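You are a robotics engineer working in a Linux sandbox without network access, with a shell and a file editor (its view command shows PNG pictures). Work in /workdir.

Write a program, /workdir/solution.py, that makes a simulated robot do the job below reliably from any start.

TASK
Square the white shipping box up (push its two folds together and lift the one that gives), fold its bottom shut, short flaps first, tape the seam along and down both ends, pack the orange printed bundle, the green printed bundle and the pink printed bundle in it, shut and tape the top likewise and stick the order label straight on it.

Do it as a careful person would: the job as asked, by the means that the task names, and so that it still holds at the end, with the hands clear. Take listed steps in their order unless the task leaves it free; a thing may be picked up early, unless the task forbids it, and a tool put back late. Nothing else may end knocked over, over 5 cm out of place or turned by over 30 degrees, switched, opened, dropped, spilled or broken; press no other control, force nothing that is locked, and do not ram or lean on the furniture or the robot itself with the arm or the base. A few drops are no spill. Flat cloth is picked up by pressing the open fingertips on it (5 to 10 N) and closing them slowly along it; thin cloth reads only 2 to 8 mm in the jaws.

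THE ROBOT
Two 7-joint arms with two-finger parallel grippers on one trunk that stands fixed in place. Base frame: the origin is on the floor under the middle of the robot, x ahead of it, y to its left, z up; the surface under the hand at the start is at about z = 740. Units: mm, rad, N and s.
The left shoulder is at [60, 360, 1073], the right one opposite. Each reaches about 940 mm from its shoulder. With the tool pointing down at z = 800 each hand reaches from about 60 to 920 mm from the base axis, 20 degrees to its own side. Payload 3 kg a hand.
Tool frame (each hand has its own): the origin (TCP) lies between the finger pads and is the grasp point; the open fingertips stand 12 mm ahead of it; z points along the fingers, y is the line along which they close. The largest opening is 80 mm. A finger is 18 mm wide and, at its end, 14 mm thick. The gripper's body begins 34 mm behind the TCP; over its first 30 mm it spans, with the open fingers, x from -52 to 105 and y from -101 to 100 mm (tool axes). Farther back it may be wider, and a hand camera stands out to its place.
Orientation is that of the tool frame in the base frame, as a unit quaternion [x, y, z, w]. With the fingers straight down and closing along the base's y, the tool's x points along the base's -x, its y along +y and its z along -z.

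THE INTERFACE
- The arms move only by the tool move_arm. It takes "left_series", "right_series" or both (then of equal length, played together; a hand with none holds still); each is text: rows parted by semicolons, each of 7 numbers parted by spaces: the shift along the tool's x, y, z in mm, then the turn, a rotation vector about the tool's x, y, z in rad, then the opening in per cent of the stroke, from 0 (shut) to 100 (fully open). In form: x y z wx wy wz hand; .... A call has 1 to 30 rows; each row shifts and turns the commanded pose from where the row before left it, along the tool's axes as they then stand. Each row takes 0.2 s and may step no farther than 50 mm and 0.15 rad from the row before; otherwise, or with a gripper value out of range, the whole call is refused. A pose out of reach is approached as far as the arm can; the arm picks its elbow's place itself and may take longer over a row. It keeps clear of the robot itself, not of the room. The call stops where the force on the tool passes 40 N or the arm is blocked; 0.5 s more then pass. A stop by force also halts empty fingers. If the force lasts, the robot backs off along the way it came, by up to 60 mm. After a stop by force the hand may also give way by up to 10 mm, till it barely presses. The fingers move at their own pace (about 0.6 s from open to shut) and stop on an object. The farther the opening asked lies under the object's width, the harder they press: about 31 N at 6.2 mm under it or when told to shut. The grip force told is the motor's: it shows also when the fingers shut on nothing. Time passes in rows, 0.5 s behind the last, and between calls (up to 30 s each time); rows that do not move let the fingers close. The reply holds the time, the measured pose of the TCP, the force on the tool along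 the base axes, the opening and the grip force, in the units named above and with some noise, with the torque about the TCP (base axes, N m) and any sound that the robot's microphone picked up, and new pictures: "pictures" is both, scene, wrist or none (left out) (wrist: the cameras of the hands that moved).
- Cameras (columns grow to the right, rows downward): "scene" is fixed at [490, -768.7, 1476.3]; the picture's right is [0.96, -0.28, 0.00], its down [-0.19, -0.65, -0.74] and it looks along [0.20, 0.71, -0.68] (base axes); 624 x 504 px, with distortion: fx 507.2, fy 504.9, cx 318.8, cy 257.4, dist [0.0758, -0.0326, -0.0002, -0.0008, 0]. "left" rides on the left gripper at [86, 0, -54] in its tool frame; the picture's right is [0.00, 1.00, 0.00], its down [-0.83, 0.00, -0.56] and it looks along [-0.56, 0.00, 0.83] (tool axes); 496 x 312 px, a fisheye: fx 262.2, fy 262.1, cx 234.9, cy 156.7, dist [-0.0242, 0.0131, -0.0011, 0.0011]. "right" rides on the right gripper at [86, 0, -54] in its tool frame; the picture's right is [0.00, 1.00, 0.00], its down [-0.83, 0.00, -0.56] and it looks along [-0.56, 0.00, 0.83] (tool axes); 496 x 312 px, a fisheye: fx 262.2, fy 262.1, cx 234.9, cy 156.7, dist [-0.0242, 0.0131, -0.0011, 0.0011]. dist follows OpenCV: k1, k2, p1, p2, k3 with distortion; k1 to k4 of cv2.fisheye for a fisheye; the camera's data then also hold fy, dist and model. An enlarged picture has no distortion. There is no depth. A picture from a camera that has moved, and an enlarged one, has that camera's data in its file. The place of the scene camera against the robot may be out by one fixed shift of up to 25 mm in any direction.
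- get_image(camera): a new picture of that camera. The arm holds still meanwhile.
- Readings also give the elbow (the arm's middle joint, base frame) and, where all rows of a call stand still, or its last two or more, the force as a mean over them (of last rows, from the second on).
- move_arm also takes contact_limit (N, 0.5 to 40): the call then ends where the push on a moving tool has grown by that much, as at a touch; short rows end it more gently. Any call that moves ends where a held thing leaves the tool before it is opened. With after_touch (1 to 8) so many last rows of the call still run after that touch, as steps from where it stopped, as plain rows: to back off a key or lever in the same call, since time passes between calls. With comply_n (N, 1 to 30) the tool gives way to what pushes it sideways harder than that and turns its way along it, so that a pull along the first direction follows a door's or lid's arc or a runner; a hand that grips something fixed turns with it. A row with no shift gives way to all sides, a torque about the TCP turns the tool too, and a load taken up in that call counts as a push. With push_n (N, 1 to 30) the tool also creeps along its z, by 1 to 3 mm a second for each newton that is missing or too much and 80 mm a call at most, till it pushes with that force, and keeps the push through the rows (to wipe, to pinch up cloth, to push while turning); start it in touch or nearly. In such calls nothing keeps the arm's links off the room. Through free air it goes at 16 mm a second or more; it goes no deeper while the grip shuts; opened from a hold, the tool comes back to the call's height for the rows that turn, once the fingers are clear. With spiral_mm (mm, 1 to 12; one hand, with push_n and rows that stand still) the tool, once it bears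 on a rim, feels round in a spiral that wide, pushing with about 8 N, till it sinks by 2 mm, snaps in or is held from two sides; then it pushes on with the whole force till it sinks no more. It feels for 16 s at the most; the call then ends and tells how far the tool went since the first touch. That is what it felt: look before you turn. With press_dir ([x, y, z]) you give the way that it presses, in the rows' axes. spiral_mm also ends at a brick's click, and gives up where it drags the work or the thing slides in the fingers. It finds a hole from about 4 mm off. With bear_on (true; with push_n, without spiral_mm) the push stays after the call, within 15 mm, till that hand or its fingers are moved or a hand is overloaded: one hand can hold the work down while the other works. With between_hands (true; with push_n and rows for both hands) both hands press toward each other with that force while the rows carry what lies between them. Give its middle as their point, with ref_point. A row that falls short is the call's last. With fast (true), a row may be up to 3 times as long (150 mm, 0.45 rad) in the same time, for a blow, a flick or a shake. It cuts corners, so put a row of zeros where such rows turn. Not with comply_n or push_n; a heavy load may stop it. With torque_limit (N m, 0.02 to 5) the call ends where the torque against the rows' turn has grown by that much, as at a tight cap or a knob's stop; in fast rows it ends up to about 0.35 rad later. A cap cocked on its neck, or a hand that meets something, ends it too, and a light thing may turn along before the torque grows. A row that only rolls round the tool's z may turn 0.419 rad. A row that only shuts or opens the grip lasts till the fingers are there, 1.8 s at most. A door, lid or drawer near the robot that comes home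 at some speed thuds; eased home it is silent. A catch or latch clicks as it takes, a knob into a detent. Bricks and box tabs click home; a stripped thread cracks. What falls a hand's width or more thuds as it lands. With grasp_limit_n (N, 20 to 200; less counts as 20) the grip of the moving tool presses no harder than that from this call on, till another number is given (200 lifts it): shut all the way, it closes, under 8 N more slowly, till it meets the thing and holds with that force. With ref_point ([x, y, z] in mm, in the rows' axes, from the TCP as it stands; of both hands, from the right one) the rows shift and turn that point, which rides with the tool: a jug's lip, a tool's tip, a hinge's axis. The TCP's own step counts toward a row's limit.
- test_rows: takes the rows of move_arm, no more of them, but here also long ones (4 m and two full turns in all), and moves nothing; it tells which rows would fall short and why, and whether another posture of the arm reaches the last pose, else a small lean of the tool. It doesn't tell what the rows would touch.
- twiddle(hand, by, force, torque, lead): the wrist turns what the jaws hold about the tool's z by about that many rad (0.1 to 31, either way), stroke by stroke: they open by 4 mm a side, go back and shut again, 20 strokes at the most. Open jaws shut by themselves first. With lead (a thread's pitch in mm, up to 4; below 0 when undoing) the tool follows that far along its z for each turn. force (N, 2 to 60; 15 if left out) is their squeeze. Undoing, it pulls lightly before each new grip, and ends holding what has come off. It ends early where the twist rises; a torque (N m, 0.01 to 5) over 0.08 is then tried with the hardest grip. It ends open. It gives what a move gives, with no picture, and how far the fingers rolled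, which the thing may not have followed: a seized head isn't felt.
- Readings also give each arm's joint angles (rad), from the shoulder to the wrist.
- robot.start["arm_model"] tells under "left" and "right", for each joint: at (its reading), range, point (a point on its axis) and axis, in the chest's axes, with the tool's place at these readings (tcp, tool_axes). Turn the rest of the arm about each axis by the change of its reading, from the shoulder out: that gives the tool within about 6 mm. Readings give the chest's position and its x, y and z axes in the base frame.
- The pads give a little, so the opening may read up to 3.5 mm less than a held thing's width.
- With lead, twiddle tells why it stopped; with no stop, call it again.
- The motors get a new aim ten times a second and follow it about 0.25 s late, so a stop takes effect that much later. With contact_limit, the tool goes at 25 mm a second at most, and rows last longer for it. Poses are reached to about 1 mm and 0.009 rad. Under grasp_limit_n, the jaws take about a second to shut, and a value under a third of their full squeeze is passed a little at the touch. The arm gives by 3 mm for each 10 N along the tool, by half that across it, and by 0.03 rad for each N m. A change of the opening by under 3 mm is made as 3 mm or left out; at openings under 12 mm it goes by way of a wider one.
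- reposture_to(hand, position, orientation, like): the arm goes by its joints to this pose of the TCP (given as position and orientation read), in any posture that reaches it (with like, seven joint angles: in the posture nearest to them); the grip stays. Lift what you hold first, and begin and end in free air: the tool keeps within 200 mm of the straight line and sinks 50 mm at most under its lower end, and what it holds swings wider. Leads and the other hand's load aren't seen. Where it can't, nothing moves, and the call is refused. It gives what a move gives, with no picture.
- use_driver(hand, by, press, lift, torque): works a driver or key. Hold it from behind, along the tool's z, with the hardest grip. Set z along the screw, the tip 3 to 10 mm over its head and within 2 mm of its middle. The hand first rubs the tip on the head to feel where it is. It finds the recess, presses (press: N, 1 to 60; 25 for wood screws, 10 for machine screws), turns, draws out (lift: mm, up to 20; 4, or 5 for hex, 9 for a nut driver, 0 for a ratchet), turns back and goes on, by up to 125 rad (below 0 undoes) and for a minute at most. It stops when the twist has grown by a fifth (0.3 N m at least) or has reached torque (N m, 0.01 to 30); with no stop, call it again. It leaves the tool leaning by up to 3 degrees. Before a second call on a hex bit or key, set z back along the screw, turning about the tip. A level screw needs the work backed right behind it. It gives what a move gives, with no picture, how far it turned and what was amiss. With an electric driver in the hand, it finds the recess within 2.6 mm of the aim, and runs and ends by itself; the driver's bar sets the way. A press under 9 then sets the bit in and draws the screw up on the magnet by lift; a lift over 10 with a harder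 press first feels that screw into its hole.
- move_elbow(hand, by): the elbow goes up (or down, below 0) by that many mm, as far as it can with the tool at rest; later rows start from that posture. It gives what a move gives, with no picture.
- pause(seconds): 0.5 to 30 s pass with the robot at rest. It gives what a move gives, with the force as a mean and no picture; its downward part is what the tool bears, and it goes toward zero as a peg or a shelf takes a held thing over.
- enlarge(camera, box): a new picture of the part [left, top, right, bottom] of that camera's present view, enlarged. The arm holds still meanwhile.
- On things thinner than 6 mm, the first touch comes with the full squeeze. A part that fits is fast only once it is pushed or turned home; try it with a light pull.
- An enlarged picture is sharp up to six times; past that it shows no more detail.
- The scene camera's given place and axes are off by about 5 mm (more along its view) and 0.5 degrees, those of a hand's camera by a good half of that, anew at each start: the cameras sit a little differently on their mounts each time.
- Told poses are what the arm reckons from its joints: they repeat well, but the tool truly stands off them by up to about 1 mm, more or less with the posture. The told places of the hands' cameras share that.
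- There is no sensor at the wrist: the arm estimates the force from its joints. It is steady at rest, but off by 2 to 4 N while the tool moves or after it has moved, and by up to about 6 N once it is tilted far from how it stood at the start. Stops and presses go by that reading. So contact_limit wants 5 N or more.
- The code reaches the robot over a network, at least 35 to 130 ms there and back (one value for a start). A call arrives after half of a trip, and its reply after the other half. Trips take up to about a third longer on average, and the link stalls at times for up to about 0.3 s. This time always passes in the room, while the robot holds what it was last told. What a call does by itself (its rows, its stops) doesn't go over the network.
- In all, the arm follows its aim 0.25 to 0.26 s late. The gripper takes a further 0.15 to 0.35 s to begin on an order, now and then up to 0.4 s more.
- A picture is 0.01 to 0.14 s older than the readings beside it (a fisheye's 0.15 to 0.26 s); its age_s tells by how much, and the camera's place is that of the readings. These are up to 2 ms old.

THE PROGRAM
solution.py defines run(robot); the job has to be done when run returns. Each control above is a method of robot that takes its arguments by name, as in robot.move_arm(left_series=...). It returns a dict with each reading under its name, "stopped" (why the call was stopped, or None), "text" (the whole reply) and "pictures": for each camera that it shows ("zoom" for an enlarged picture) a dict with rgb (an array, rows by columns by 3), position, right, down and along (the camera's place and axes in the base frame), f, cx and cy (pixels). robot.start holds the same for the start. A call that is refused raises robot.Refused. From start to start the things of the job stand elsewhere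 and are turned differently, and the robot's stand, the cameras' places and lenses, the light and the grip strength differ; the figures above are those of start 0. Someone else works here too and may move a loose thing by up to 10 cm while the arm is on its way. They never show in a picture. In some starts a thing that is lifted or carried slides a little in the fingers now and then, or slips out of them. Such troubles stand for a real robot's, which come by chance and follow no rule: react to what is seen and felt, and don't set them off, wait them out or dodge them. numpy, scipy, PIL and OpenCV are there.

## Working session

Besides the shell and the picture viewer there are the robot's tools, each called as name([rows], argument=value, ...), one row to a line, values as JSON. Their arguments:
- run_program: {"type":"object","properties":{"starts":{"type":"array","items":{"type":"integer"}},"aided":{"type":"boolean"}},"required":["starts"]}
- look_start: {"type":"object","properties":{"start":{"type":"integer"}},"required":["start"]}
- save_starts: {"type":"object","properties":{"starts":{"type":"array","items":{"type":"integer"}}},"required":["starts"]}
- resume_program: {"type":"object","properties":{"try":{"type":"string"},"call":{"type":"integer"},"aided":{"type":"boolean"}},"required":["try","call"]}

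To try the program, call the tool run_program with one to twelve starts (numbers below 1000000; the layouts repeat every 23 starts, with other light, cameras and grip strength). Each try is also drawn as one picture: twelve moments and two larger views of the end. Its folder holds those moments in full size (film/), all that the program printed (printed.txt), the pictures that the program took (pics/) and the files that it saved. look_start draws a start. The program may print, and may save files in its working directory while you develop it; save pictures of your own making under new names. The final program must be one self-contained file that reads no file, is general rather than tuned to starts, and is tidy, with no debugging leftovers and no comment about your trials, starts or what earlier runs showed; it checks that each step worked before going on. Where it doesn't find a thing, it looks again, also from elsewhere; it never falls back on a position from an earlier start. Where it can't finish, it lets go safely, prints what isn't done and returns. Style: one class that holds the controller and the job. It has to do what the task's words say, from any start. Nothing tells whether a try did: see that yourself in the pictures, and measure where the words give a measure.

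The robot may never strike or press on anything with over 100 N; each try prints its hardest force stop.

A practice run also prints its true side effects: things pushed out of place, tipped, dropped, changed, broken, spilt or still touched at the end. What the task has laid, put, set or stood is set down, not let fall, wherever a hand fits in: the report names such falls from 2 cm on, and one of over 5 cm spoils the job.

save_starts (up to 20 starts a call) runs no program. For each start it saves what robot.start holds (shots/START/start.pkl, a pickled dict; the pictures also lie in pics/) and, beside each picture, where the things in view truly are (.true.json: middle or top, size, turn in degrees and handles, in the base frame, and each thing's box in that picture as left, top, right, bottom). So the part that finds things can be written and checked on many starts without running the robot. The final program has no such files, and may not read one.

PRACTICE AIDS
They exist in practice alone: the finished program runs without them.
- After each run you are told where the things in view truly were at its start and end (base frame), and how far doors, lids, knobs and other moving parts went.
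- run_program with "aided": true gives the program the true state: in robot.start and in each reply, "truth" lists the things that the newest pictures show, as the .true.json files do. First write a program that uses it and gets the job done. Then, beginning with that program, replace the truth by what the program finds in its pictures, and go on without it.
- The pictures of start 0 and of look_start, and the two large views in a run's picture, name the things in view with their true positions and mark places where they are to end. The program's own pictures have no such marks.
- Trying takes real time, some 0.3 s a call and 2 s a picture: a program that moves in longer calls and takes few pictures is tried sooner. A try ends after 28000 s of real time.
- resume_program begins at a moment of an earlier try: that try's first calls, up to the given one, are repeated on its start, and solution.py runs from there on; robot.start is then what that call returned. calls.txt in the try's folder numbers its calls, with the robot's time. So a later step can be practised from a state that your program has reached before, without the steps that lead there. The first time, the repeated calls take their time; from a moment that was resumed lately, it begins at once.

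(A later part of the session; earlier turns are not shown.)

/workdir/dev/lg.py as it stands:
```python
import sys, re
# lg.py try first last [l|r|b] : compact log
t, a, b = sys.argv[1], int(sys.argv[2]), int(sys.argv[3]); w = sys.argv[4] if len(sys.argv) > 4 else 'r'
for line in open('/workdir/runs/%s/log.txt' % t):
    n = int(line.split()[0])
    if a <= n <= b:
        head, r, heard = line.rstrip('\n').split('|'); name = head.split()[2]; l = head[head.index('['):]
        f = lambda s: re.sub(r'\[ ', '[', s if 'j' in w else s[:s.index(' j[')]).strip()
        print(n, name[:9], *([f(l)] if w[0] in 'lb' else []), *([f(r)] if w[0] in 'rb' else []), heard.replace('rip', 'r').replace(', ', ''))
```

```bash
cd /workdir && grep -n "def turn_over" -A75 src/e_job.py; ls runs | tail -15; grep -n "175" runs/106_start46/calls.txt | head; grep -n -i "stop" runs/106_start46/printed.txt | head
```

```text
530:    def turn_over(self):
531-        """Take the box between both hands and roll it onto its taped bottom."""
532-        centre, _, n = axes(self.box)
533-
534-        def on_wall(hand, height, apart, part, back=0.0):
535-            point = centre + height * Z + SIDE[hand] * apart * n - back * X
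536-            return self.clamp(point, SIDE[hand] * n, n, 180 * (part - 1), 58 * part - 22)
537-
538-        for hand in HANDS:
539-            self.rise(1100.0, hand)
540-            self.repose(hand, on_wall(hand, 1130.0, 200.0, 0, 70.0), 'turn')
541-        self.both(on_wall, [(970.0, 140.0, 0), (853.0, 100.0, 0)], step=30.0)
542-        self.both(on_wall, [(853.0, HALF_WIDE - 6, 0)], step=4.0, settle=2)
543-        self.trace('squeezed')
544-        self.put_down = self.unclamp
545-        self.both(on_wall, [(935.0, HALF_WIDE - 6, 0)], step=10.0)
546-        self.both(on_wall, [(935.0, HALF_WIDE - 6, part) for part in np.linspace(0, 1, 33)])
547-        self.both(on_wall, [(808.0, HALF_WIDE - 6, 1)], step=10.0, settle=1)
548-        self.both(on_wall, [(800.0, HALF_WIDE - 6, 1)], step=3.0, settle=2)
549-        self.put_down = None
550-        self.trace('over')
551-        self.both(on_wall, [(800.0, 100.0, 1)], step=4.0)
552-        self.both(on_wall, [(950.0, 200.0, 1)])
553-        self.go_home()
554-
555-    def spread(self):
556-        """Bend the long top flaps outward, to give the hand room."""
557-        centre, _, n = axes(self.box, CREASES['top'][1])
558-
559-        def on_flap(hand, outward, up, lean=0.0):
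560-            tip = centre + SIDE[hand] * (WIDE / 2 + CARD / 2 + outward) * n + up * Z
561-            rotation = downward(SIDE[hand] * n, lean)
562-            return tip - TIP * rotation[:, 2], rotation, 0.0
563-
564-        self.travel(970.0, *(on_flap(hand, -22, 120, 15) for hand in HANDS))
565-        self.both(on_flap, [(-22, 58, 15)], step=20.0)
566-        self.both(on_flap, [(-5, 58, 12), (15, 52, 8), (30, 38, 4), (38, 18), (36, 0)], step=6.0)
567-        self.both(on_flap, [(32, -18), (27, -32)], step=5.0, settle=3, contact_limit=20, may_stop=True)
568-        self.trace('spread')
569-        self.both(on_flap, [(36, 0), (38, 70), (60, 130)], step=10.0)
570-
571-    def faults(self, hand, waypoint, box):
572-        """By how much a hand that is low over the table exceeds what the arm can do and the room that it has."""
573-        joint = last_joint(hand, waypoint)
574-        room = hand_clearance(waypoint, {'box': box, 'label': self.things['label']})
575-        excesses = [stretch(hand, waypoint) - REACH - 6.0, joint - 105.0, -200.0 - joint, (10.0 - room) / 2]
576-        return np.maximum(excesses, 0.0).sum()
577-
578-    def grasp_for(self, colour, spot, box):
579-        """Choose how to take a bundle; return cost and faults, the hand, its pose and the bundle's pose in it."""
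580-        others, choices = {name: where for name, where in self.things.items() if name != colour}, []
581-        for hand, flip, (pitch, roll, off_centre) in product(HANDS, (0.0, 180.0), GRASPS):
582-            centre, far, _ = axes([*spot[:2], spot[2] + flip], TABLE + 12.0)
583-            tip, rotation = centre - off_centre * far, turn(far, roll) @ downward(far, pitch, -far)
584-            place, rotation = reaching(hand, tip - TIP * rotation[:, 2], rotation)
585-            lift = max(0.0, np.abs(rotation[2, :2]) @ [FINGER_HALF, 42.0] - 9.0)
586-            grip, lean = (place + lift * Z, rotation), np.degrees(np.arccos(-rotation[2, 2]))
587-            lying = rotation.T @ frame(np.cross(rotation[:, 1], far), far)
588-            held = lying @ [off_centre, 0.0, 2.0 - lift] + TIP * Z, lying
589-            faults = (self.faults(hand, grip, box) + max(0.0, lean - 18.0)
590-                      + max(0.0, 4.0 - clearance([*tip[:2], spot[2]], FINGER_HALF, 42.0, others)))
591-            cost = lean + off_centre / 3 + 10 * (hand == 'right') + stretch(hand, grip) / 100 + 5 * faults
592-            choices.append((cost, faults, hand, grip, held))
593-        return min(choices, key=lambda choice: choice[0])
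594-
595-    def drag_for(self, colour):
596-        """Choose how to slide a bundle to a better place; return the cost, the hand, its waypoint and the shift."""
597-        spot, choices = self.things[colour], []
598-        centre, u, _ = axes(spot, TABLE + SECTIONS[0][1])
599-        others = {'box': self.box, **{name: where for name, where in self.things.items() if name != colour}}
600-        for (along, heading), distance in product(DRAGS, (50.0, 90.0, 130.0)):
601-            shift = distance * turn(Z, heading) @ u
602-            way = [spot + part * shift for part in (0.0, 0.5, 1.0)]
603-            room = [min(5.0, clearance(on, BUNDLE_LONG / 2, SECTIONS[0][0] / 2, others)) for on in way]
604-            beyond = way[2][0] + abs(u[0]) * BUNDLE_LONG / 2 - self.table_edge - TABLE_DEEP
605-            if min(room) < room[0] or way[2][0] < self.table_edge + 60.0 or min(beyond, shift[0]) > 10.0:
101_start20
102_start20
103_start30
104_start20
105_start22
106_start43
106_start44
106_start45
106_start46
106_start47
106_start48
106_start49
106_start50
106_start51
106_start52
53:53 175.6 s move_arm
175:175 523.1 s move_arm
1:!! call 175 stopped in row 14 (right hand): the force on the tool passed its limit at 40 N (the readings are from after the stop); the commanded pose is now the measured one []
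2:RETRY turn_over stopped in row 14 (right hand): the force on the tool passed its limit at 40 N (the readings are from after the stop); the commanded pose is now the measured one;
```

```bash
cd /workdir && for s in 43 44 45 46 47 48 49 50 51 52; do echo == $s; python3 dev/lg.py 106_start$s 150 215 b | grep -E "turn_over|unclamp" | tail -7 | head -6; done 2>&1 | cut -c1-130; sed -n 1,20p runs/106_start46/printed.txt
```

```text
== 43
151 turn_over [674 136 930] f[5.1 14.3 3. ] w60 [636 -56 929] f[-2.6 -11.6 -2.9] w60  
152 turn_over [674 137 931] f[3. 12.1 6.2] w60 [637 -58 932] f[0.9 -11.5 -2.8] w60  
153 turn_over [672 137 933] f[3.8 13.7 3.3] w60 [636 -57 932] f[-0.3 -11.4 -3.1] w60  
154 turn_over [674 137 808] f[3.8 11.5 7.4] w60 [636 -57 809] f[-1.1 -10.5 0.8] w60  
155 turn_over [673 137 800] f[4.2 10. 9.4] w60 [635 -57 800] f[-0.8 -10.8 1.3] w60  
156 turn_over [675 153 798] f[2.5 0.7 2.7] w60 [630 -74 799] f[0.5 -0.4 -2.1] w60  
== 44
153 turn_over [717 82 930] f[3.8 9. -2.7] w60 [664 -107 930] f[-2.6 -9.5 -2.6] w60  
154 turn_over [717 82 933] f[0.6 8.2 -1. ] w60 [665 -108 932] f[-2. -11.5 -2. ] w60  
155 turn_over [717 83 934] f[2. 8.3 -1.4] w60 [664 -108 933] f[-1.1 -10.6 -1.7] w60  
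156 turn_over [717 82 808] f[0.7 7.6 2.3] w60 [664 -108 808] f[-2.2 -9.9 2.2] w60  
157 turn_over [718 82 802] f[0.5 7. 4.1] w60 [665 -108 801] f[-1.2 -10. 2.3] w60  
158 turn_over [721 98 799] f[-1.1 -1.7 0.7] w60 [658 -125 799] f[0.8 -0.7 -1.2] w60  
== 45
151 turn_over [678 69 930] f[2.9 9.3 -5.1] w60 [640 -124 929] f[4.3 -10.3 -0.8] w60  
152 turn_over [679 69 932] f[3.2 7.8 -2.8] w60 [639 -124 932] f[0.1 -10.1 -4.2] w60  
153 turn_over [678 70 934] f[3.8 8.7 -3.8] w60 [640 -124 934] f[-0.1 -9. -2.1] w60  
154 turn_over [678 70 808] f[4. 6.8 0.9] w60 [640 -124 809] f[2.3 -7.5 3.6] w60  
155 turn_over [678 70 801] f[2.9 7.1 0.7] w60 [640 -124 801] f[0.1 -7.7 3. ] w60  
156 turn_over [680 86 799] f[1.1 -2. -2.8] w60 [634 -140 800] f[2.8 2.5 0.4] w60  
== 46
171 turn_over [680 67 848] f[4.8 10.2 -2.7] w60 [636 -126 848] f[-4. -9.9 0. ] w60  
172 turn_over [681 67 930] f[4.9 11.6 -2.6] w60 [637 -125 929] f[-4.3 -11.3 -1.2] w60  
173 turn_over [680 66 932] f[1.7 11.1 -2.6] w60 [638 -126 932] f[0.3 -10.9 -1.8] w60  
174 turn_over [680 68 934] f[2.9 11.6 -1.4] w60 [638 -126 933] f[0.5 -12.1 1.4] w60  
175 turn_over [680 67 813] f[2.9 0.7 -2.7] w60 [637 -126 812] f[-0.4 0.4 0.5] w60  
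176 unclamp [680 67 805] f[2.9 -0.2 -0.8] w60 [637 -127 807] f[0.3 0.5 0.2] w60  
== 47
159 turn_over [688 -16 929] f[1.9 8.5 0.9] w60 [628 -203 930] f[-4.6 -8.7 -1.8] w60  
160 turn_over [688 -16 933] f[1.4 10.4 -0.7] w60 [629 -203 931] f[-1.5 -7.7 -0.5] w60  
161 turn_over [688 -16 933] f[1. 9.3 1.1] w60 [628 -204 934] f[-1.3 -7.3 -3.1] w60  
162 turn_over [688 -16 808] f[0.9 8.9 3.6] w60 [628 -203 809] f[-2.2 -7.8 4.8] w60  
163 turn_over [688 -16 800] f[1.2 9. 4.2] w60 [628 -204 800] f[-3.9 -7.2 4.3] w60  
164 turn_over [692 0 799] f[-2. 1.6 1.2] w60 [621 -220 798] f[1.2 2.3 0.4] w60  
== 48
152 turn_over [676 55 930] f[3.7 12.3 1.8] w60 [638 -138 929] f[-2.9 -11.4 -3.1] w60  
153 turn_over [676 56 932] f[3.2 12.1 0.6] w60 [638 -139 931] f[-1.8 -11. -2.3] w60  
154 turn_over [676 55 933] f[3.9 11.7 1.3] w60 [638 -139 932] f[-3.6 -11. -2.3] w60  
155 turn_over [675 55 810] f[4. 10.6 5.9] w60 [638 -140 808] f[-2.4 -10.5 1.9] w60  
156 turn_over [675 55 801] f[4.2 10.7 5.5] w60 [638 -140 801] f[-2.5 -13.5 4.2] w60  
157 turn_over [677 70 800] f[2.1 -1.6 1.6] w60 [632 -155 799] f[-0.9 -0.1 -2.1] w60  
== 49
157 turn_over [677 134 931] f[2.8 9.9 0.7] w60 [638 -59 928] f[-1.9 -10.6 -1.3] w60  
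158 turn_over [677 134 933] f[2.9 10.3 1.5] w60 [639 -60 931] f[-2.2 -11.6 0.4] w60  
159 turn_over [677 134 934] f[1.8 10. 0.8] w60 [638 -60 932] f[-1.3 -10.7 0.2] w60  
160 turn_over [677 134 810] f[2.5 9.3 5.1] w60 [638 -60 809] f[-1.5 -11.1 3.9] w60  
161 turn_over [677 134 802] f[1.5 9.3 4. ] w60 [638 -60 800] f[-1.5 -7.9 4.3] w60  
162 turn_over [680 150 799] f[-0.2 1. 1.7] w60 [633 -77 799] f[0.2 0.7 0.6] w60  
== 50
159 turn_over [676 94 930] f[2.6 9.6 0.1] w60 [639 -99 929] f[-0.9 -11.9 -1.3] w60  
160 turn_over [677 94 933] f[2.2 9.5 0.3] w60 [640 -100 931] f[-0.7 -12.4 0.6] w60  
161 turn_over [676 94 934] f[2.7 9.2 -0.4] w60 [640 -100 933] f[-1.4 -11.6 -0.2] w60  
162 turn_over [677 94 810] f[3.7 9. 3.8] w60 [640 -100 808] f[-2.1 -11.4 6.3] w60  
163 turn_over [676 94 803] f[2.7 8.5 3.9] w60 [640 -100 806] f[-4. -11.5 17.3] w60  
164 turn_over [678 110 800] f[-1.7 -2.7 1. ] w60 [636 -116 804] f[0.8 -1.8 13.3] w60  
== 51
151 turn_over [714 23 930] f[3.5 7. -1.2] w60 [662 -167 929] f[-1.3 -10.8 -4.2] w60  
152 turn_over [714 23 932] f[4.1 6.1 1.2] w60 [663 -167 932] f[0.2 -11.2 -2.4] w60  
153 turn_over [713 24 934] f[2.7 8.3 0.6] w60 [663 -167 933] f[0.4 -8.7 -4.1] w60  
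154 turn_over [713 23 809] f[4. 5.8 4.7] w60 [662 -167 808] f[0.7 -9.8 1.8] w60  
155 turn_over [714 23 800] f[3.9 6.7 3.7] w60 [662 -167 800] f[0.3 -7.8 0.7] w60  
156 turn_over [718 40 800] f[1.1 -3.2 0.9] w60 [656 -185 798] f[2.5 0.4 -2.4] w60  
== 52
159 turn_over [711 62 930] f[6.6 11.5 -1.1] w60 [661 -128 929] f[-5.3 -14.2 -1.4] w60  
160 turn_over [713 63 933] f[7.2 10.7 1.3] w60 [661 -128 932] f[-6.6 -14.7 -1.1] w60  
161 turn_over [712 64 934] f[8.2 12.7 -0.5] w60 [660 -128 934] f[-5.8 -13.1 -1.4] w60  
162 turn_over [712 62 810] f[5.1 11.6 2.8] w60 [661 -130 809] f[-3.9 -13.7 3.2] w60  
163 turn_over [712 63 802] f[6.2 9.9 5.5] w60 [662 -130 806] f[-7.4 -15.4 14.6] w60  
164 turn_over [714 77 799] f[0.5 -1.2 0.8] w60 [657 -144 805] f[1.1 -2.8 10.6] w60  
!! call 175 stopped in row 14 (right hand): the force on the tool passed its limit at 40 N (the readings are from after the stop); the commanded pose is now the measured one []
RETRY turn_over stopped in row 14 (right hand): the force on the tool passed its limit at 40 N (the readings are from after the stop); the commanded pose is now the measured one;
== end 412 {'left': (0.81, 'j4', 412), 'right': (0.81, 'j4', 412)}
```

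```bash
cd /workdir && cat src/c_ctrl.py
```

```text
class Packer:
    """Drives the robot through the job. A step that cannot be done raises RuntimeError."""

    def __init__(self, robot):
        self.robot = robot
        self.reading = dict(robot.start)
        self.aim = {hand: self.pose(hand) for hand in HANDS}
        self.opening = {hand: 100.0 for hand in HANDS}
        self.heard = ''
        self.mounts = {hand: np.zeros(3) for hand in HANDS}
        self.pictures = []
        self.things = {}
        self.table_edge = None
        self.box = None
        self.corner = None
        self.state = 'flat'
        self.held = None
        self.put_down = None

    # ------------------------------------------------------------ controller

    def pose(self, hand):
        return (np.array(self.reading[hand + '_position'], float),
                Rotation.from_quat(self.reading[hand + '_orientation']).as_matrix())

    def force(self, hand):
        return np.array(self.reading[hand + '_contact_force'], float)

    def torque(self, hand):
        return np.array(self.reading[hand + '_ft_torque'], float)

    def width(self, hand):
        return self.reading[hand + '_width']

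    def holds(self, hand, thickness):
        return abs(self.width(hand) - thickness) < 4.5

    def section(self, hand):
        """The width and height of the bundle in a hand, or None if it holds none."""
        return next((section for section in SECTIONS if self.holds(hand, section[0])), None)

    def hears(self, sound):
        """Tell whether a sound has come since it was last asked for."""
        came, self.heard = sound in self.heard, self.heard.replace(sound, '')
        return came

    def note(self, reply):
        self.reading.update(reply)
        self.heard += str(reply.get('heard') or '')
        return reply

    def move(self, left=None, right=None, step=45.0, swing=8.0, settle=0, may_stop=False, **options):
        """Play waypoints with one hand or both in step; tell whether they got to the end.

        A waypoint may be short or hold None for what stays as it is. No row goes
        farther than step or turns more than swing; settle rows stand still at the end.
        """
        ways = {hand: way if isinstance(way, list) else [way]
                for hand, way in zip(HANDS, (left, right)) if way is not None}
        tracks = {hand: [(*self.aim[hand], self.opening[hand])] for hand in ways}
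        for index in range(max(map(len, ways.values()))):
            legs, count = {}, 1
            for hand, way in ways.items():
                start, given = tracks[hand][-1], (*way[min(index, len(way) - 1)], None, None)
                place, rotation, opening = (old if new is None else new for old, new in zip(start, given))
                place, rotation = reaching(hand, np.asarray(place, float), rotation)
                shift = place - start[0]
                spin = Rotation.from_matrix(start[1].T @ rotation).as_rotvec()
                legs[hand] = start, shift, spin, opening
                rows = max(np.linalg.norm(shift) / step, np.degrees(np.linalg.norm(spin)) / swing)
                count = max(count, int(np.ceil(rows)))
            for hand, (start, shift, spin, opening) in legs.items():
                tracks[hand] += [(start[0] + shift * part,
                                  start[1] @ Rotation.from_rotvec(spin * part).as_matrix(), opening)
                                 for part in np.arange(1, count + 1) / count]
        for track in tracks.values():
            track += [track[-1]] * settle
        total = len(track)
        for first in range(0, total - 1, 30):
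            parts = {hand: track[first:first + 31] for hand, track in tracks.items()}
            series = {hand + '_series': self.rows(part) for hand, part in parts.items()}
            reply = self.note(self.robot.move_arm(**series, **options))
            for hand, part in parts.items():
                self.aim[hand], self.opening[hand] = part[-1][:2], part[-1][2]
            why = reply['stopped'] or ('a pose is out of reach' if 'out of reach' in reply['text'] else None)
            if why:
                self.aim.update({hand: self.pose(hand) for hand in (HANDS if reply['stopped'] else ways)})
                if not may_stop:
                    raise RuntimeError(why)
                return False
        return True

    @staticmethod
    def rows(track):
        return '; '.join(
            '%.3f %.3f %.3f %.6f %.6f %.6f %.1f' % (
                *(before.T @ (place - origin)), *Rotation.from_matrix(before.T @ rotation).as_rotvec(), opening)
            for (origin, before, _), (place, rotation, opening) in zip(track, track[1:]))

    def both(self, waypoint, stages, **options):
        """Move both hands through waypoint(hand, *stage) for each stage."""
        return self.move(*([waypoint(hand, *stage) for stage in stages] for hand in HANDS), **options)

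    def grip(self, opening, *hands):
        self.move(**{hand: (None, None, opening) for hand in hands}, settle=4, may_stop=True)

    def rise(self, height, *hands, **options):
        """Take hands straight up to at least this height."""
        self.move(**{hand: raised(self.aim[hand], height) for hand in hands or HANDS}, **options)

    def press(self, hand, depth, force):
        """Go down by up to depth; where the fingertips meet something, stay pressing on it with about this force."""
        deepest = shifted(self.aim[hand], -depth * Z)
        if not self.move(**{hand: deepest}, step=4.0, settle=1, contact_limit=force, may_stop=True):
            self.move(**{hand: shifted(self.pose(hand), -0.35 * force * Z)}, settle=2)

    def drag(self, name, hand, press, shift):
        """Slide a thing over the table under the shut fingertips."""
        self.travel(960.0, **{hand: press})
        self.move(**{hand: shifted(press, 25.0 * Z)}, step=15.0, settle=1, contact_limit=10)
        self.press(hand, 30.0, 7.0)
        self.move(**{hand: shifted(self.aim[hand], shift)}, step=8.0, settle=1, may_stop=True)
        self.trace('dragged')
        self.rise(960.0, hand, step=20.0)
        self.things[name] = self.things[name] + shift

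    def travel(self, height, left=None, right=None, **options):
        """Bring hands over their waypoints at this height or more; they swivel well apart, each the way it can."""
        goals = {hand: raised(goal, height) for hand, goal in zip(HANDS, (left, right)) if goal is not None}
        starts = {hand: raised(self.aim[hand], height) if hand in goals else self.aim[hand] for hand in HANDS}
        joints = {hand: (last_joint(hand, starts[hand]), last_joint(hand, goal)) for hand, goal in goals.items()}
        ways = {hand: [starts[hand]] for hand in goals}
        if max(abs(first - last) for first, last in joints.values()) > 25.0:
            for part in 0.0, 0.5, 1.0:
                places = {hand: start[0] + part * (goals.get(hand, start)[0] - start[0])
                          for hand, start in starts.items()}
                gap = places['left'] - places['right']
                lack = max(0.0, np.sqrt(max(0.0, APART ** 2 - gap[0] ** 2)) - gap[1]) / len(goals)
                for hand, goal in goals.items():
                    heading = bearing(places[hand] - SHOULDER[hand]) + SIDE[hand] * np.mean(joints[hand])
                    rotation = {0.0: starts[hand][1], 0.5: downward(turn(Z, heading) @ -X), 1.0: goal[1]}[part]
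                    ways[hand].append((places[hand] + SIDE[hand] * lack * Y, rotation))
        self.move(**{hand: way + [goals[hand]] for hand, way in ways.items()}, **options)
        self.true_up(*goals)

    def true_up(self, *hands):
        """In free air, take out what the reckoned aim has drifted from the pose that the arm tells."""
        for hand in hands:
            (place, rotation), (aimed_place, aimed) = self.pose(hand), self.aim[hand]
            error = Rotation.from_matrix(aimed.T @ rotation).as_rotvec()
            if np.linalg.norm(place - aimed_place) > 1.5 or np.linalg.norm(error) > 0.012:
                self.aim[hand] = place, aimed @ Rotation.from_rotvec(0.6 * error).as_matrix()

    def wait(self, seconds):
        self.note(self.robot.pause(seconds=seconds))

    def repose(self, hand, waypoint, posture):
        place, rotation = reaching(hand, *waypoint[:2])
        self.note(self.robot.reposture_to(hand=hand, position=place.tolist(), like=POSTURES[posture][hand],
                                          orientation=Rotation.from_matrix(rotation).as_quat().tolist()))
        self.aim[hand] = self.pose(hand)

    def go_home(self, *hands):
        hands = hands or HANDS
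        self.rise(1100.0, *hands, may_stop=True)
        for hand in hands:
            self.repose(hand, (np.array([520.0, 300.0 * SIDE[hand], 1130.0]), downward(-X)), 'home')

    def hover(self, centre, side, apart, height):
        """Hold both hands above a thing, their cameras looking in from two sides."""
        self.travel(height, *((centre + SIDE[hand] * apart * side, downward(SIDE[hand] * side)) for hand in HANDS),
                    settle=1)
```

```bash
cd /workdir && cat src/e_job.py | sed -n 1,330p
```

```text
    # ------------------------------------------------------------ squaring up

    def place_for_flat(self):
        def merit(spot):
            way = [self.box + (spot - self.box) * part for part in np.linspace(0.1, 1.0, 10)]
            room = min(clearance(spot, 215.0, 70.0, self.things), 55.0)
            tightest = min(10.0, *(clearance(on, 215.0, 126.0, self.things) for on in way))
            return room + 3 * tightest - abs(spot[1] - 20.0) / 10

        return max((np.array([self.table_edge + 77.0, y, -90.0]) for y in np.arange(-180.0, 160.0, 5.0)), key=merit)

    def lay_out(self):
        """Slide the flat box under two fingertips to where both folds are free."""
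        def press(hand, spot, height):
            centre, u, _ = axes(spot, height)
            return resting(centre - SIDE[hand] * 120.0 * u, Z, downward(-SIDE[hand] * u))

        for _ in range(4):
            goal = self.place_for_flat()
            if np.all(np.abs(self.box - goal) < [12.0, 20.0, 3.0]):
                return
            self.travel(900.0, *(press(hand, self.box, 770.0) for hand in HANDS))
            self.both(press, [(self.box, 770.0)])
            self.both(press, [(self.box, TABLE + 4.0)], step=5.0, settle=2)
            self.both(press, [(goal, TABLE + 4.0)], step=8.0, swing=2.0, settle=1)
            self.both(press, [(goal, 770.0)], step=10.0)
            self.box = goal
            self.look_at_box('flat')
        raise RuntimeError('the flat box does not slide into place')

    def open_flat(self):
        """Push the folds together, lift the one that gives and bend the creases past square."""
        if self.state == 'flat':
            self.lay_out()
        centre, u, _ = axes(self.box, TABLE + 3.0)
        first = max(2.0, self.corner)
        hinge = centre + (LONG - WIDE * cos(first)) / 2 * u

        def on_fold(hand, long_up, short_up, squeeze, lean=0.0, slide=0.0, lift=0.0):
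            pivot = hinge + slide * u + lift * Z
            short = cos(short_up) * u + sin(short_up) * Z
            folds = {'left': pivot + LONG * (sin(long_up) * Z - cos(long_up) * u), 'right': pivot + WIDE * short}
            inward = SIDE[hand] * unit(folds['right'] - folds['left'])
            spread = long_up + short_up
            point = folds[hand] + (squeeze - 1.2 * CARD * sin(spread / 2)) * inward
            if hand == 'left':
                rotation, above_tip = downward(-u, lean), 1.0
                point = point + np.interp(spread, [60, 100], [0, 8]) * short
            else:
                rotation, above_tip = downward(u, np.interp(spread, [100, 142], [0, 13])), 4.0
            return point + rotation @ [FINGER_HALF, 0.0, above_tip - TIP], rotation, 0.0

        rising = [(0, 6, 10), (0, 12, 9), (0, 20, 6), (4, 22, 6)]
        lifting = [(10, 30, 3), (15, 35, 3), (25, 45, 3, 10, 10), (35, 55, 3, 20, 25), (42, 65, 3, 28, 35),
                   (46, 74, 3, 35, 35), (50, 80, 3, 40, 35), (55, 87, 3, 47, 35)]
        self.both(on_fold, [(0, first, -9, 0, 0, 120 + first), (0, first, -9, 0, 0, 30)])
        self.both(on_fold, [(0, first, -9)], step=8.0)
        self.both(on_fold, [(0, first, 10)], step=3.0, settle=1)
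        for stages, step in (rising, 4.0), (lifting, 8.0):
            ahead = [stage for stage in stages if stage[0] + stage[1] > first]
            self.both(on_fold, ahead or [(0, first, 10)], step=step)
        self.trace('open130')
        self.wait(30)
        self.both(on_fold, [(49, 84, 2, 41, 35), (42, 81, 2, 35, 35), (30, 77, 2, 28, 35), (20, 73, 2, 20, 35),
                            (10, 69, 2, 12, 35), (1, 65, 2, 8, 35)], step=8.0, settle=1)
        self.trace('down')
        self.move(left=shifted(self.aim['left'], -14 * u), right=on_fold('right', 1, 65, -12, 0, 35), step=4.0)
        self.move(left=shifted(self.aim['left'], 200 * Z - 10 * u),
                  right=shifted(self.aim['right'], 30 * u + 150 * Z), step=20.0)
        self.trace('free')
        self.box = np.array([*(hinge - 70.0 * u)[:2], self.box[2]])

    @staticmethod
    def clamp(point, outward, axis, roll, tilt):
        """Open fingertips against a wall; at roll 0 the camera is up and the wrist raised by tilt."""
        rotation = turn(axis, roll) @ frame(-cos(tilt) * outward - sin(tilt) * Z, Z)
        return point - rotation @ [FINGER_HALF * np.clip(tilt / 7.0, -1, 1), 0.0, TIP], rotation, 75.0

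    def unclamp(self):
        """Lower the box between the hands until it stands, and part them."""
        self.move(*(shifted(self.aim[hand], -150.0 * Z) for hand in HANDS), step=5.0, contact_limit=8, may_stop=True)
        self.move(*(shifted(self.aim[hand], 40.0 * SIDE[hand] * Y) for hand in HANDS), step=5.0, may_stop=True)

    def stand_up(self):
        """Take the lying sleeve between both hands and stand it on its top flaps."""
        centre, u, n = axes(self.box)
        start = centre + 80.0 * (1 / sin(self.corner) - 1) * cos(self.corner) * u
        goal = np.array([self.table_edge + 97.0, np.clip(-10.0, centre[1] - 60.0, centre[1] + 60.0), self.box[2]])
        end = axes(goal)[0] + 32.0 * n

        def on_end(hand, part, apart, lift=0.0):
            height = 129.0 * sin(90 * part) + 112.0 * cos(90 * part) + 12.0 * min(1, 8 * part, 8 * (1 - part))
            middle = start + (end - start) * part + (TABLE + 2.0 + height + lift) * Z
            return self.clamp(middle - SIDE[hand] * apart * u, -SIDE[hand] * u, -u, 90 * part - 60, 25.0)

        for hand in HANDS:
            self.rise(1100.0, hand)
            self.repose(hand, on_end(hand, 0, 260.0, 270.0), 'tip')
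        self.both(on_end, [(0, 200.0, 60.0), (0, 180.0)], step=30.0)
        self.trace('near')
        for apart in 144.0, 139.0, 135.0, 132.0, 129.0:
            self.both(on_end, [(0, apart)], step=4.0, settle=1)
            if max(np.linalg.norm(self.force(hand)) for hand in HANDS) > 27.0:
                break
        self.log('squeezed', apart, self.force('left'))
        self.trace('clamped')
        self.put_down = self.unclamp
        if apart > 132.0:
            raise RuntimeError('the sleeve jams between the hands')
        self.both(on_end, [(part, apart) for part in np.linspace(0, 1, 17)], settle=1)
        self.put_down = None
        self.trace('up')
        self.both(on_end, [(1, 165.0)], step=4.0)
        self.both(on_end, [(1, 240.0, 150.0)])
        self.box = goal
        self.go_home()

    def on_long_flap(self, hand, spot, corner, height, opening):
        """The waypoint for pinching a long flap of the upturned box from above."""
        centre, u, n = axes(spot, height)
        across = sin(corner) * n + cos(corner) * u
        point = centre + SIDE[hand] * ((WIDE + CARD) / 2 * across - 90.0 * u)
        return point, downward(-SIDE[hand] * u, 10.0), opening

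    def take_long_flaps(self, corner):
        spot = self.box
        self.move(*(shifted(self.aim[hand], (1040.0 - self.aim[hand][0][2]) * Z) for hand in HANDS))
        self.travel(1040.0, *(self.on_long_flap(hand, spot, corner, 1040.0, 50.0) for hand in HANDS))
        self.both(self.on_long_flap, [(spot, corner, 1010.0, 50.0)])
        self.both(self.on_long_flap, [(spot, corner, 974.0, 50.0)], step=5.0, contact_limit=12)
        self.grip(0.0, *HANDS)
        self.trace('pinched')
        if min(map(self.width, HANDS)) < 0.8:
            raise RuntimeError('the long flaps are not in the fingers')
        self.both(self.on_long_flap, [(spot, corner, 984.0, 0.0)], step=5.0)

    def leave_long_flaps(self):
        self.move(*(shifted(self.aim[hand], -10.0 * Z) for hand in HANDS), step=5.0, settle=1)
        self.grip(60.0, *HANDS)
        self.rise(1040.0, step=25.0)

    def square(self):
        """Shear the standing box by its long flaps until it stays square by itself."""
        def shear(*corners):
            self.both(self.on_long_flap, [(self.box, corner, 984.0, 0.0) for corner in np.linspace(*corners, 8)],
                      step=8.0, settle=1)

        for attempt in range(4):
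            if abs(self.corner - 90.0) < 3.0:
                return
            farthest = 132.0 if attempt and self.corner < 90.0 else self.corner
            self.take_long_flaps(self.corner)
            shear(self.corner, farthest)
            self.wait(30 if attempt else 1)
            shear(farthest, 90.0)
            self.leave_long_flaps()
            self.look_at_box('upturned')
        raise RuntimeError('the box does not stay square')

    # ------------------------------------------------------------ folding

    def fold_short_bottom(self):
        """Press both short flaps far into the upturned box, so that they stay shut."""
        self.square()
        centre, u, n = axes(self.box, CREASES['bottom'][0])

        def on_flap(hand, inward, up):
            point = centre - SIDE[hand] * (LONG / 2 - inward + 40.0) * u + up * Z
            return point + TIP * Z, downward(-n), 100.0

        self.travel(1040.0, *(on_flap(hand, -26, 50) for hand in HANDS))
        self.both(on_flap, [(-26, 50)])
        self.both(on_flap, [(8, 45), (20, 25), (22, 0), (19, -20), (15, -36)], step=6.0, settle=1)
        self.trace('fold')
        self.wait(30)
        self.both(on_flap, [(22, 0), (20, 60), (10, 150)], step=12.0)

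    def place_for_box(self):
        """Where the right arm can tape both ends, and the hands and the spread flaps have room."""
        def cost(spot):
            crowding = (max(0.0, 18.0 - clearance(spot, HALF_LONG, HALF_WIDE, self.things))
                        + max(0.0, 10.0 - clearance(spot, LONG / 2, HALF_WIDE + FLAP, {'gun': gun}))
                        + max(0.0, self.things['gun'][1] + 243.0 - spot[1]))
            return (sum(self.grasp_for(colour, self.things[colour], spot)[0] for colour in COLOURS)
                    + 8 * crowding + abs(spot[1] + 70.0) / 5)

        def turned(x, y):
            arm = [x, y] - SHOULDER['right'][:2]
            return np.array([x, y, bearing(arm) - 41.0 - max(0.0, np.linalg.norm(arm) - 690.0) / 6])

        gun = self.things['gun'] + self.shift_for_gun()
        ahead = np.clip(655.0, self.table_edge + 110.0, self.table_edge + 130.0)
        return min((turned(ahead, aside) for aside in np.arange(-140.0, 41.0, 10.0)), key=cost)

    def carry_box(self):
        """Carry the upturned box by its long flaps to where the rest of the job is done."""
        def carry():
            self.take_long_flaps(90.0)
            self.put_down = self.leave_long_flaps
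            way = np.linspace(self.box, goal, 15)
            self.both(self.on_long_flap, [(spot, 90.0, 984.0, 0.0) for spot in way], step=20.0)
            self.box = goal.copy()
            self.release()

        def arrived():
            self.look_at_box('half shut')
            return np.all(np.abs(self.box - goal) < [12.0, 15.0, 4.0])

        goal = self.place_for_box()
        self.persist(carry, arrived)

    def behind_long_flap(self, hand, end, shut, reach, lean, gap=0.0):
        """Shut fingers on a long flap's outside, reach mm from its crease; shut is 0 upright, 90 closed."""
        centre, u, n = axes(self.box, CREASES[end][1])
        out = SIDE[hand] * n
        rotation = downward(out, lean)
        crease = centre + (WIDE / 2 + CARD / 2) * out + 45.0 * u
        flap, normal = cos(shut) * Z - sin(shut) * out, sin(shut) * Z + cos(shut) * out
        if shut < -lean:
            edge = crease + FLAP * flap + (CARD / 2 + gap) * rotation[:, 0]
            return edge + rotation @ [FINGER_HALF, 0.0, FLAP - reach - TIP], rotation, 0.0
        return resting(crease + reach * flap + (CARD / 2 + gap) * normal, normal, rotation)

    def fold_long_bottom(self):
        def on_flap(hand, *stage):
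            return self.behind_long_flap(hand, 'bottom', *stage)

        self.travel(1040.0, *(on_flap(hand, 0, 62, 15, 18) for hand in HANDS))
        self.both(on_flap, [(0, 62, 15, 14)], step=30.0)
        self.both(on_flap, [(shut, np.interp(shut, [45, 90], [62, 48]), 15 + shut / 9, -shut / 45)
                            for shut in range(0, 91, 10)], step=6.0, settle=1)
        self.trace('closed')
        self.wait(30)
        self.take_over_flaps('bottom')

    def on_seam(self, end, along, aside, swivel, lean, gap, opening):
        """The left hand's waypoint for holding the shut flaps; swivel 0 has the wrist aside, 90 at the near end."""
        centre, u, n = axes(self.box, CREASES[end][1] + CARD / 2 + gap)
        return resting(centre + along * u + aside * n, Z, downward(turn(Z, swivel) @ n, lean), opening)

    def take_over_flaps(self, end):
        """Set the left hand astride the seam's near end, so that it holds both flaps and frees the right."""
        def astride(shut, gap=0.0):
            return self.on_seam(end, -112, 58 * (1 - sin(shut)), 90, 8, 58 * cos(shut) + gap, 60)

        self.move(right=self.behind_long_flap('right', end, 90, 48, 25, -6), step=3.0)
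        self.move(left=[self.behind_long_flap('left', end, shut, 50, 25, 3) for shut in (75, 60, 45, 30, 15)]
                  + [self.behind_long_flap('left', end, 10, 110, 25, 20)], step=10.0)
        self.trace('let up')
        self.move(left=[shifted(astride(0, 60), 60 * axes(self.box)[2]), astride(0, 40), astride(10)], step=25.0)
        self.move(left=[astride(shut) for shut in range(20, 81, 10)] + [astride(90, -7)], step=5.0, settle=1)
        self.trace('astride')
        self.move(right=shifted(self.aim['right'], 60 * Z), step=15.0)
        self.trace('held')
        self.look_at_held_flaps(end)

    def fold_short_top(self):
        """Press both short flaps far in at once, so that the box does not slide; the left wrist leans aside."""
        centre, u, _ = axes(self.box, CREASES['top'][0])

        def on_flap(hand, inward, up):
            point = centre - SIDE[hand] * (LONG / 2 - inward - FINGER_HALF) * u + up * Z
            return resting(point, Z, reaching(hand, point + TIP * Z, downward(-u, 21.0 * (hand == 'left')))[1])

        self.go_home()
        self.travel(970.0, *(on_flap(hand, -38, 100) for hand in HANDS))
        self.both(on_flap, [(-38, 100)])
        self.both(on_flap, [(-38, 61)], step=5.0, contact_limit=10)
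        self.both(on_flap, [(0, 58), (16, 42), (22, 15), (22, -7)], step=6.0)
        self.both(on_flap, [(22, -19)], step=4.0, settle=1, contact_limit=20, may_stop=True)
        self.trace('shorts')
        self.wait(30)
        self.both(on_flap, [(22, 0), (20, 60), (10, 120)], step=12.0)

    def fold_long_top(self):
        """Shut the long flaps; the right hand keeps the short ones down till the first lies over them."""
        centre, _, n = axes(self.box, CREASES['top'][0])

        def on_long(hand, *stage):
            return self.behind_long_flap(hand, 'top', *stage)

        def over_shorts(height):
            return centre - 25.0 * n + (height - centre[2] + TIP) * Z, downward(-n), 0.0

        self.travel(950.0, left=on_long('left', -79, 66, 25, 20), right=over_shorts(900.0))
        self.move(right=over_shorts(830.0))
        self.press('right', 60.0, 12.0)
        self.trace('clamp')
        raising = [(shut, 66, 25, -1) for shut in range(-79, 1, 10)]
        self.move(left=on_long('left', -79, 66, 25, 15), step=20.0)
        self.move(left=[on_long('left', *stage) for stage in raising]
                  + [on_long('left', shut, 62, 25 + shut / 2, -1) for shut in range(10, 41, 10)], step=6.0, settle=1)
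        self.trace('p40')
        self.move(right=[over_shorts(900.0), shifted(over_shorts(960.0), -100.0 * n)], step=15.0)
        self.move(left=[on_long('left', shut, 78 - 0.4 * shut, 57 - 0.3 * shut, -2) for shut in range(50, 91, 10)],
                  step=6.0, settle=1)
        self.trace('p90')
        self.move(right=[shifted(on_long('right', -79, 66, 25, 20), 100.0 * Z), on_long('right', -79, 66, 25, 15)],
                  step=20.0)
        self.move(right=[on_long('right', *stage) for stage in raising]
                  + [on_long('right', shut, np.interp(shut, [40, 90], [62, 48]), 25, -2) for shut in range(10, 91, 10)],
                  step=6.0, settle=1)
        self.trace('q90')
        self.wait(30)
        self.take_over_flaps('top')

    # ------------------------------------------------------------ taping

    def on_gun(self, lift, opening=None, back=0.0):
        centre, u, _ = axes(self.things['gun'], GUN_HEIGHT + lift)
        return centre + turn(Z, bearing(u)) @ GUN_GRIP - back * u, downward(-u, GUN_LEAN), opening

    def gun_route(self):
        """The way from the lying gun to where it hangs head down by the box; the jaws stay level."""
        centre, u, n = axes(self.box, 1150.0)
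        start, end = self.on_gun(300.0), centre + 147.0 * u - 96.0 * n
        route = [self.on_gun(20.0), start]
        for part, yawed, pitch in (0.3, 0.35, 0), (0.6, 0.7, 0), (0.8, 0.9, 15), (1, 1, 35), (1, 1, 90):
            yaw = (1 - yawed) * self.things['gun'][2] + yawed * (self.box[2] - 90.0)
            route.append((start[0] + (end - start[0]) * part, turn(Z, yaw) @ turn(Y, pitch) @ downward(-X, GUN_LEAN)))
        return route

    def shift_for_gun(self, *boxes):
        """The least that the gun has to be slid for the hand to come down clear of the label feeder and the box."""
        def room(name, shift):
            return min(clearance(*block, {name: gun + shift}) for block in blocks)

        gun, label = self.things['gun'], self.things['label']
        blocks = [(label, *LABEL / 2), (label + FEEDER_BEHIND * axes(label)[1], *FEEDER / 2),
                  *((box, HALF_LONG, HALF_WIDE) for box in boxes)]
```

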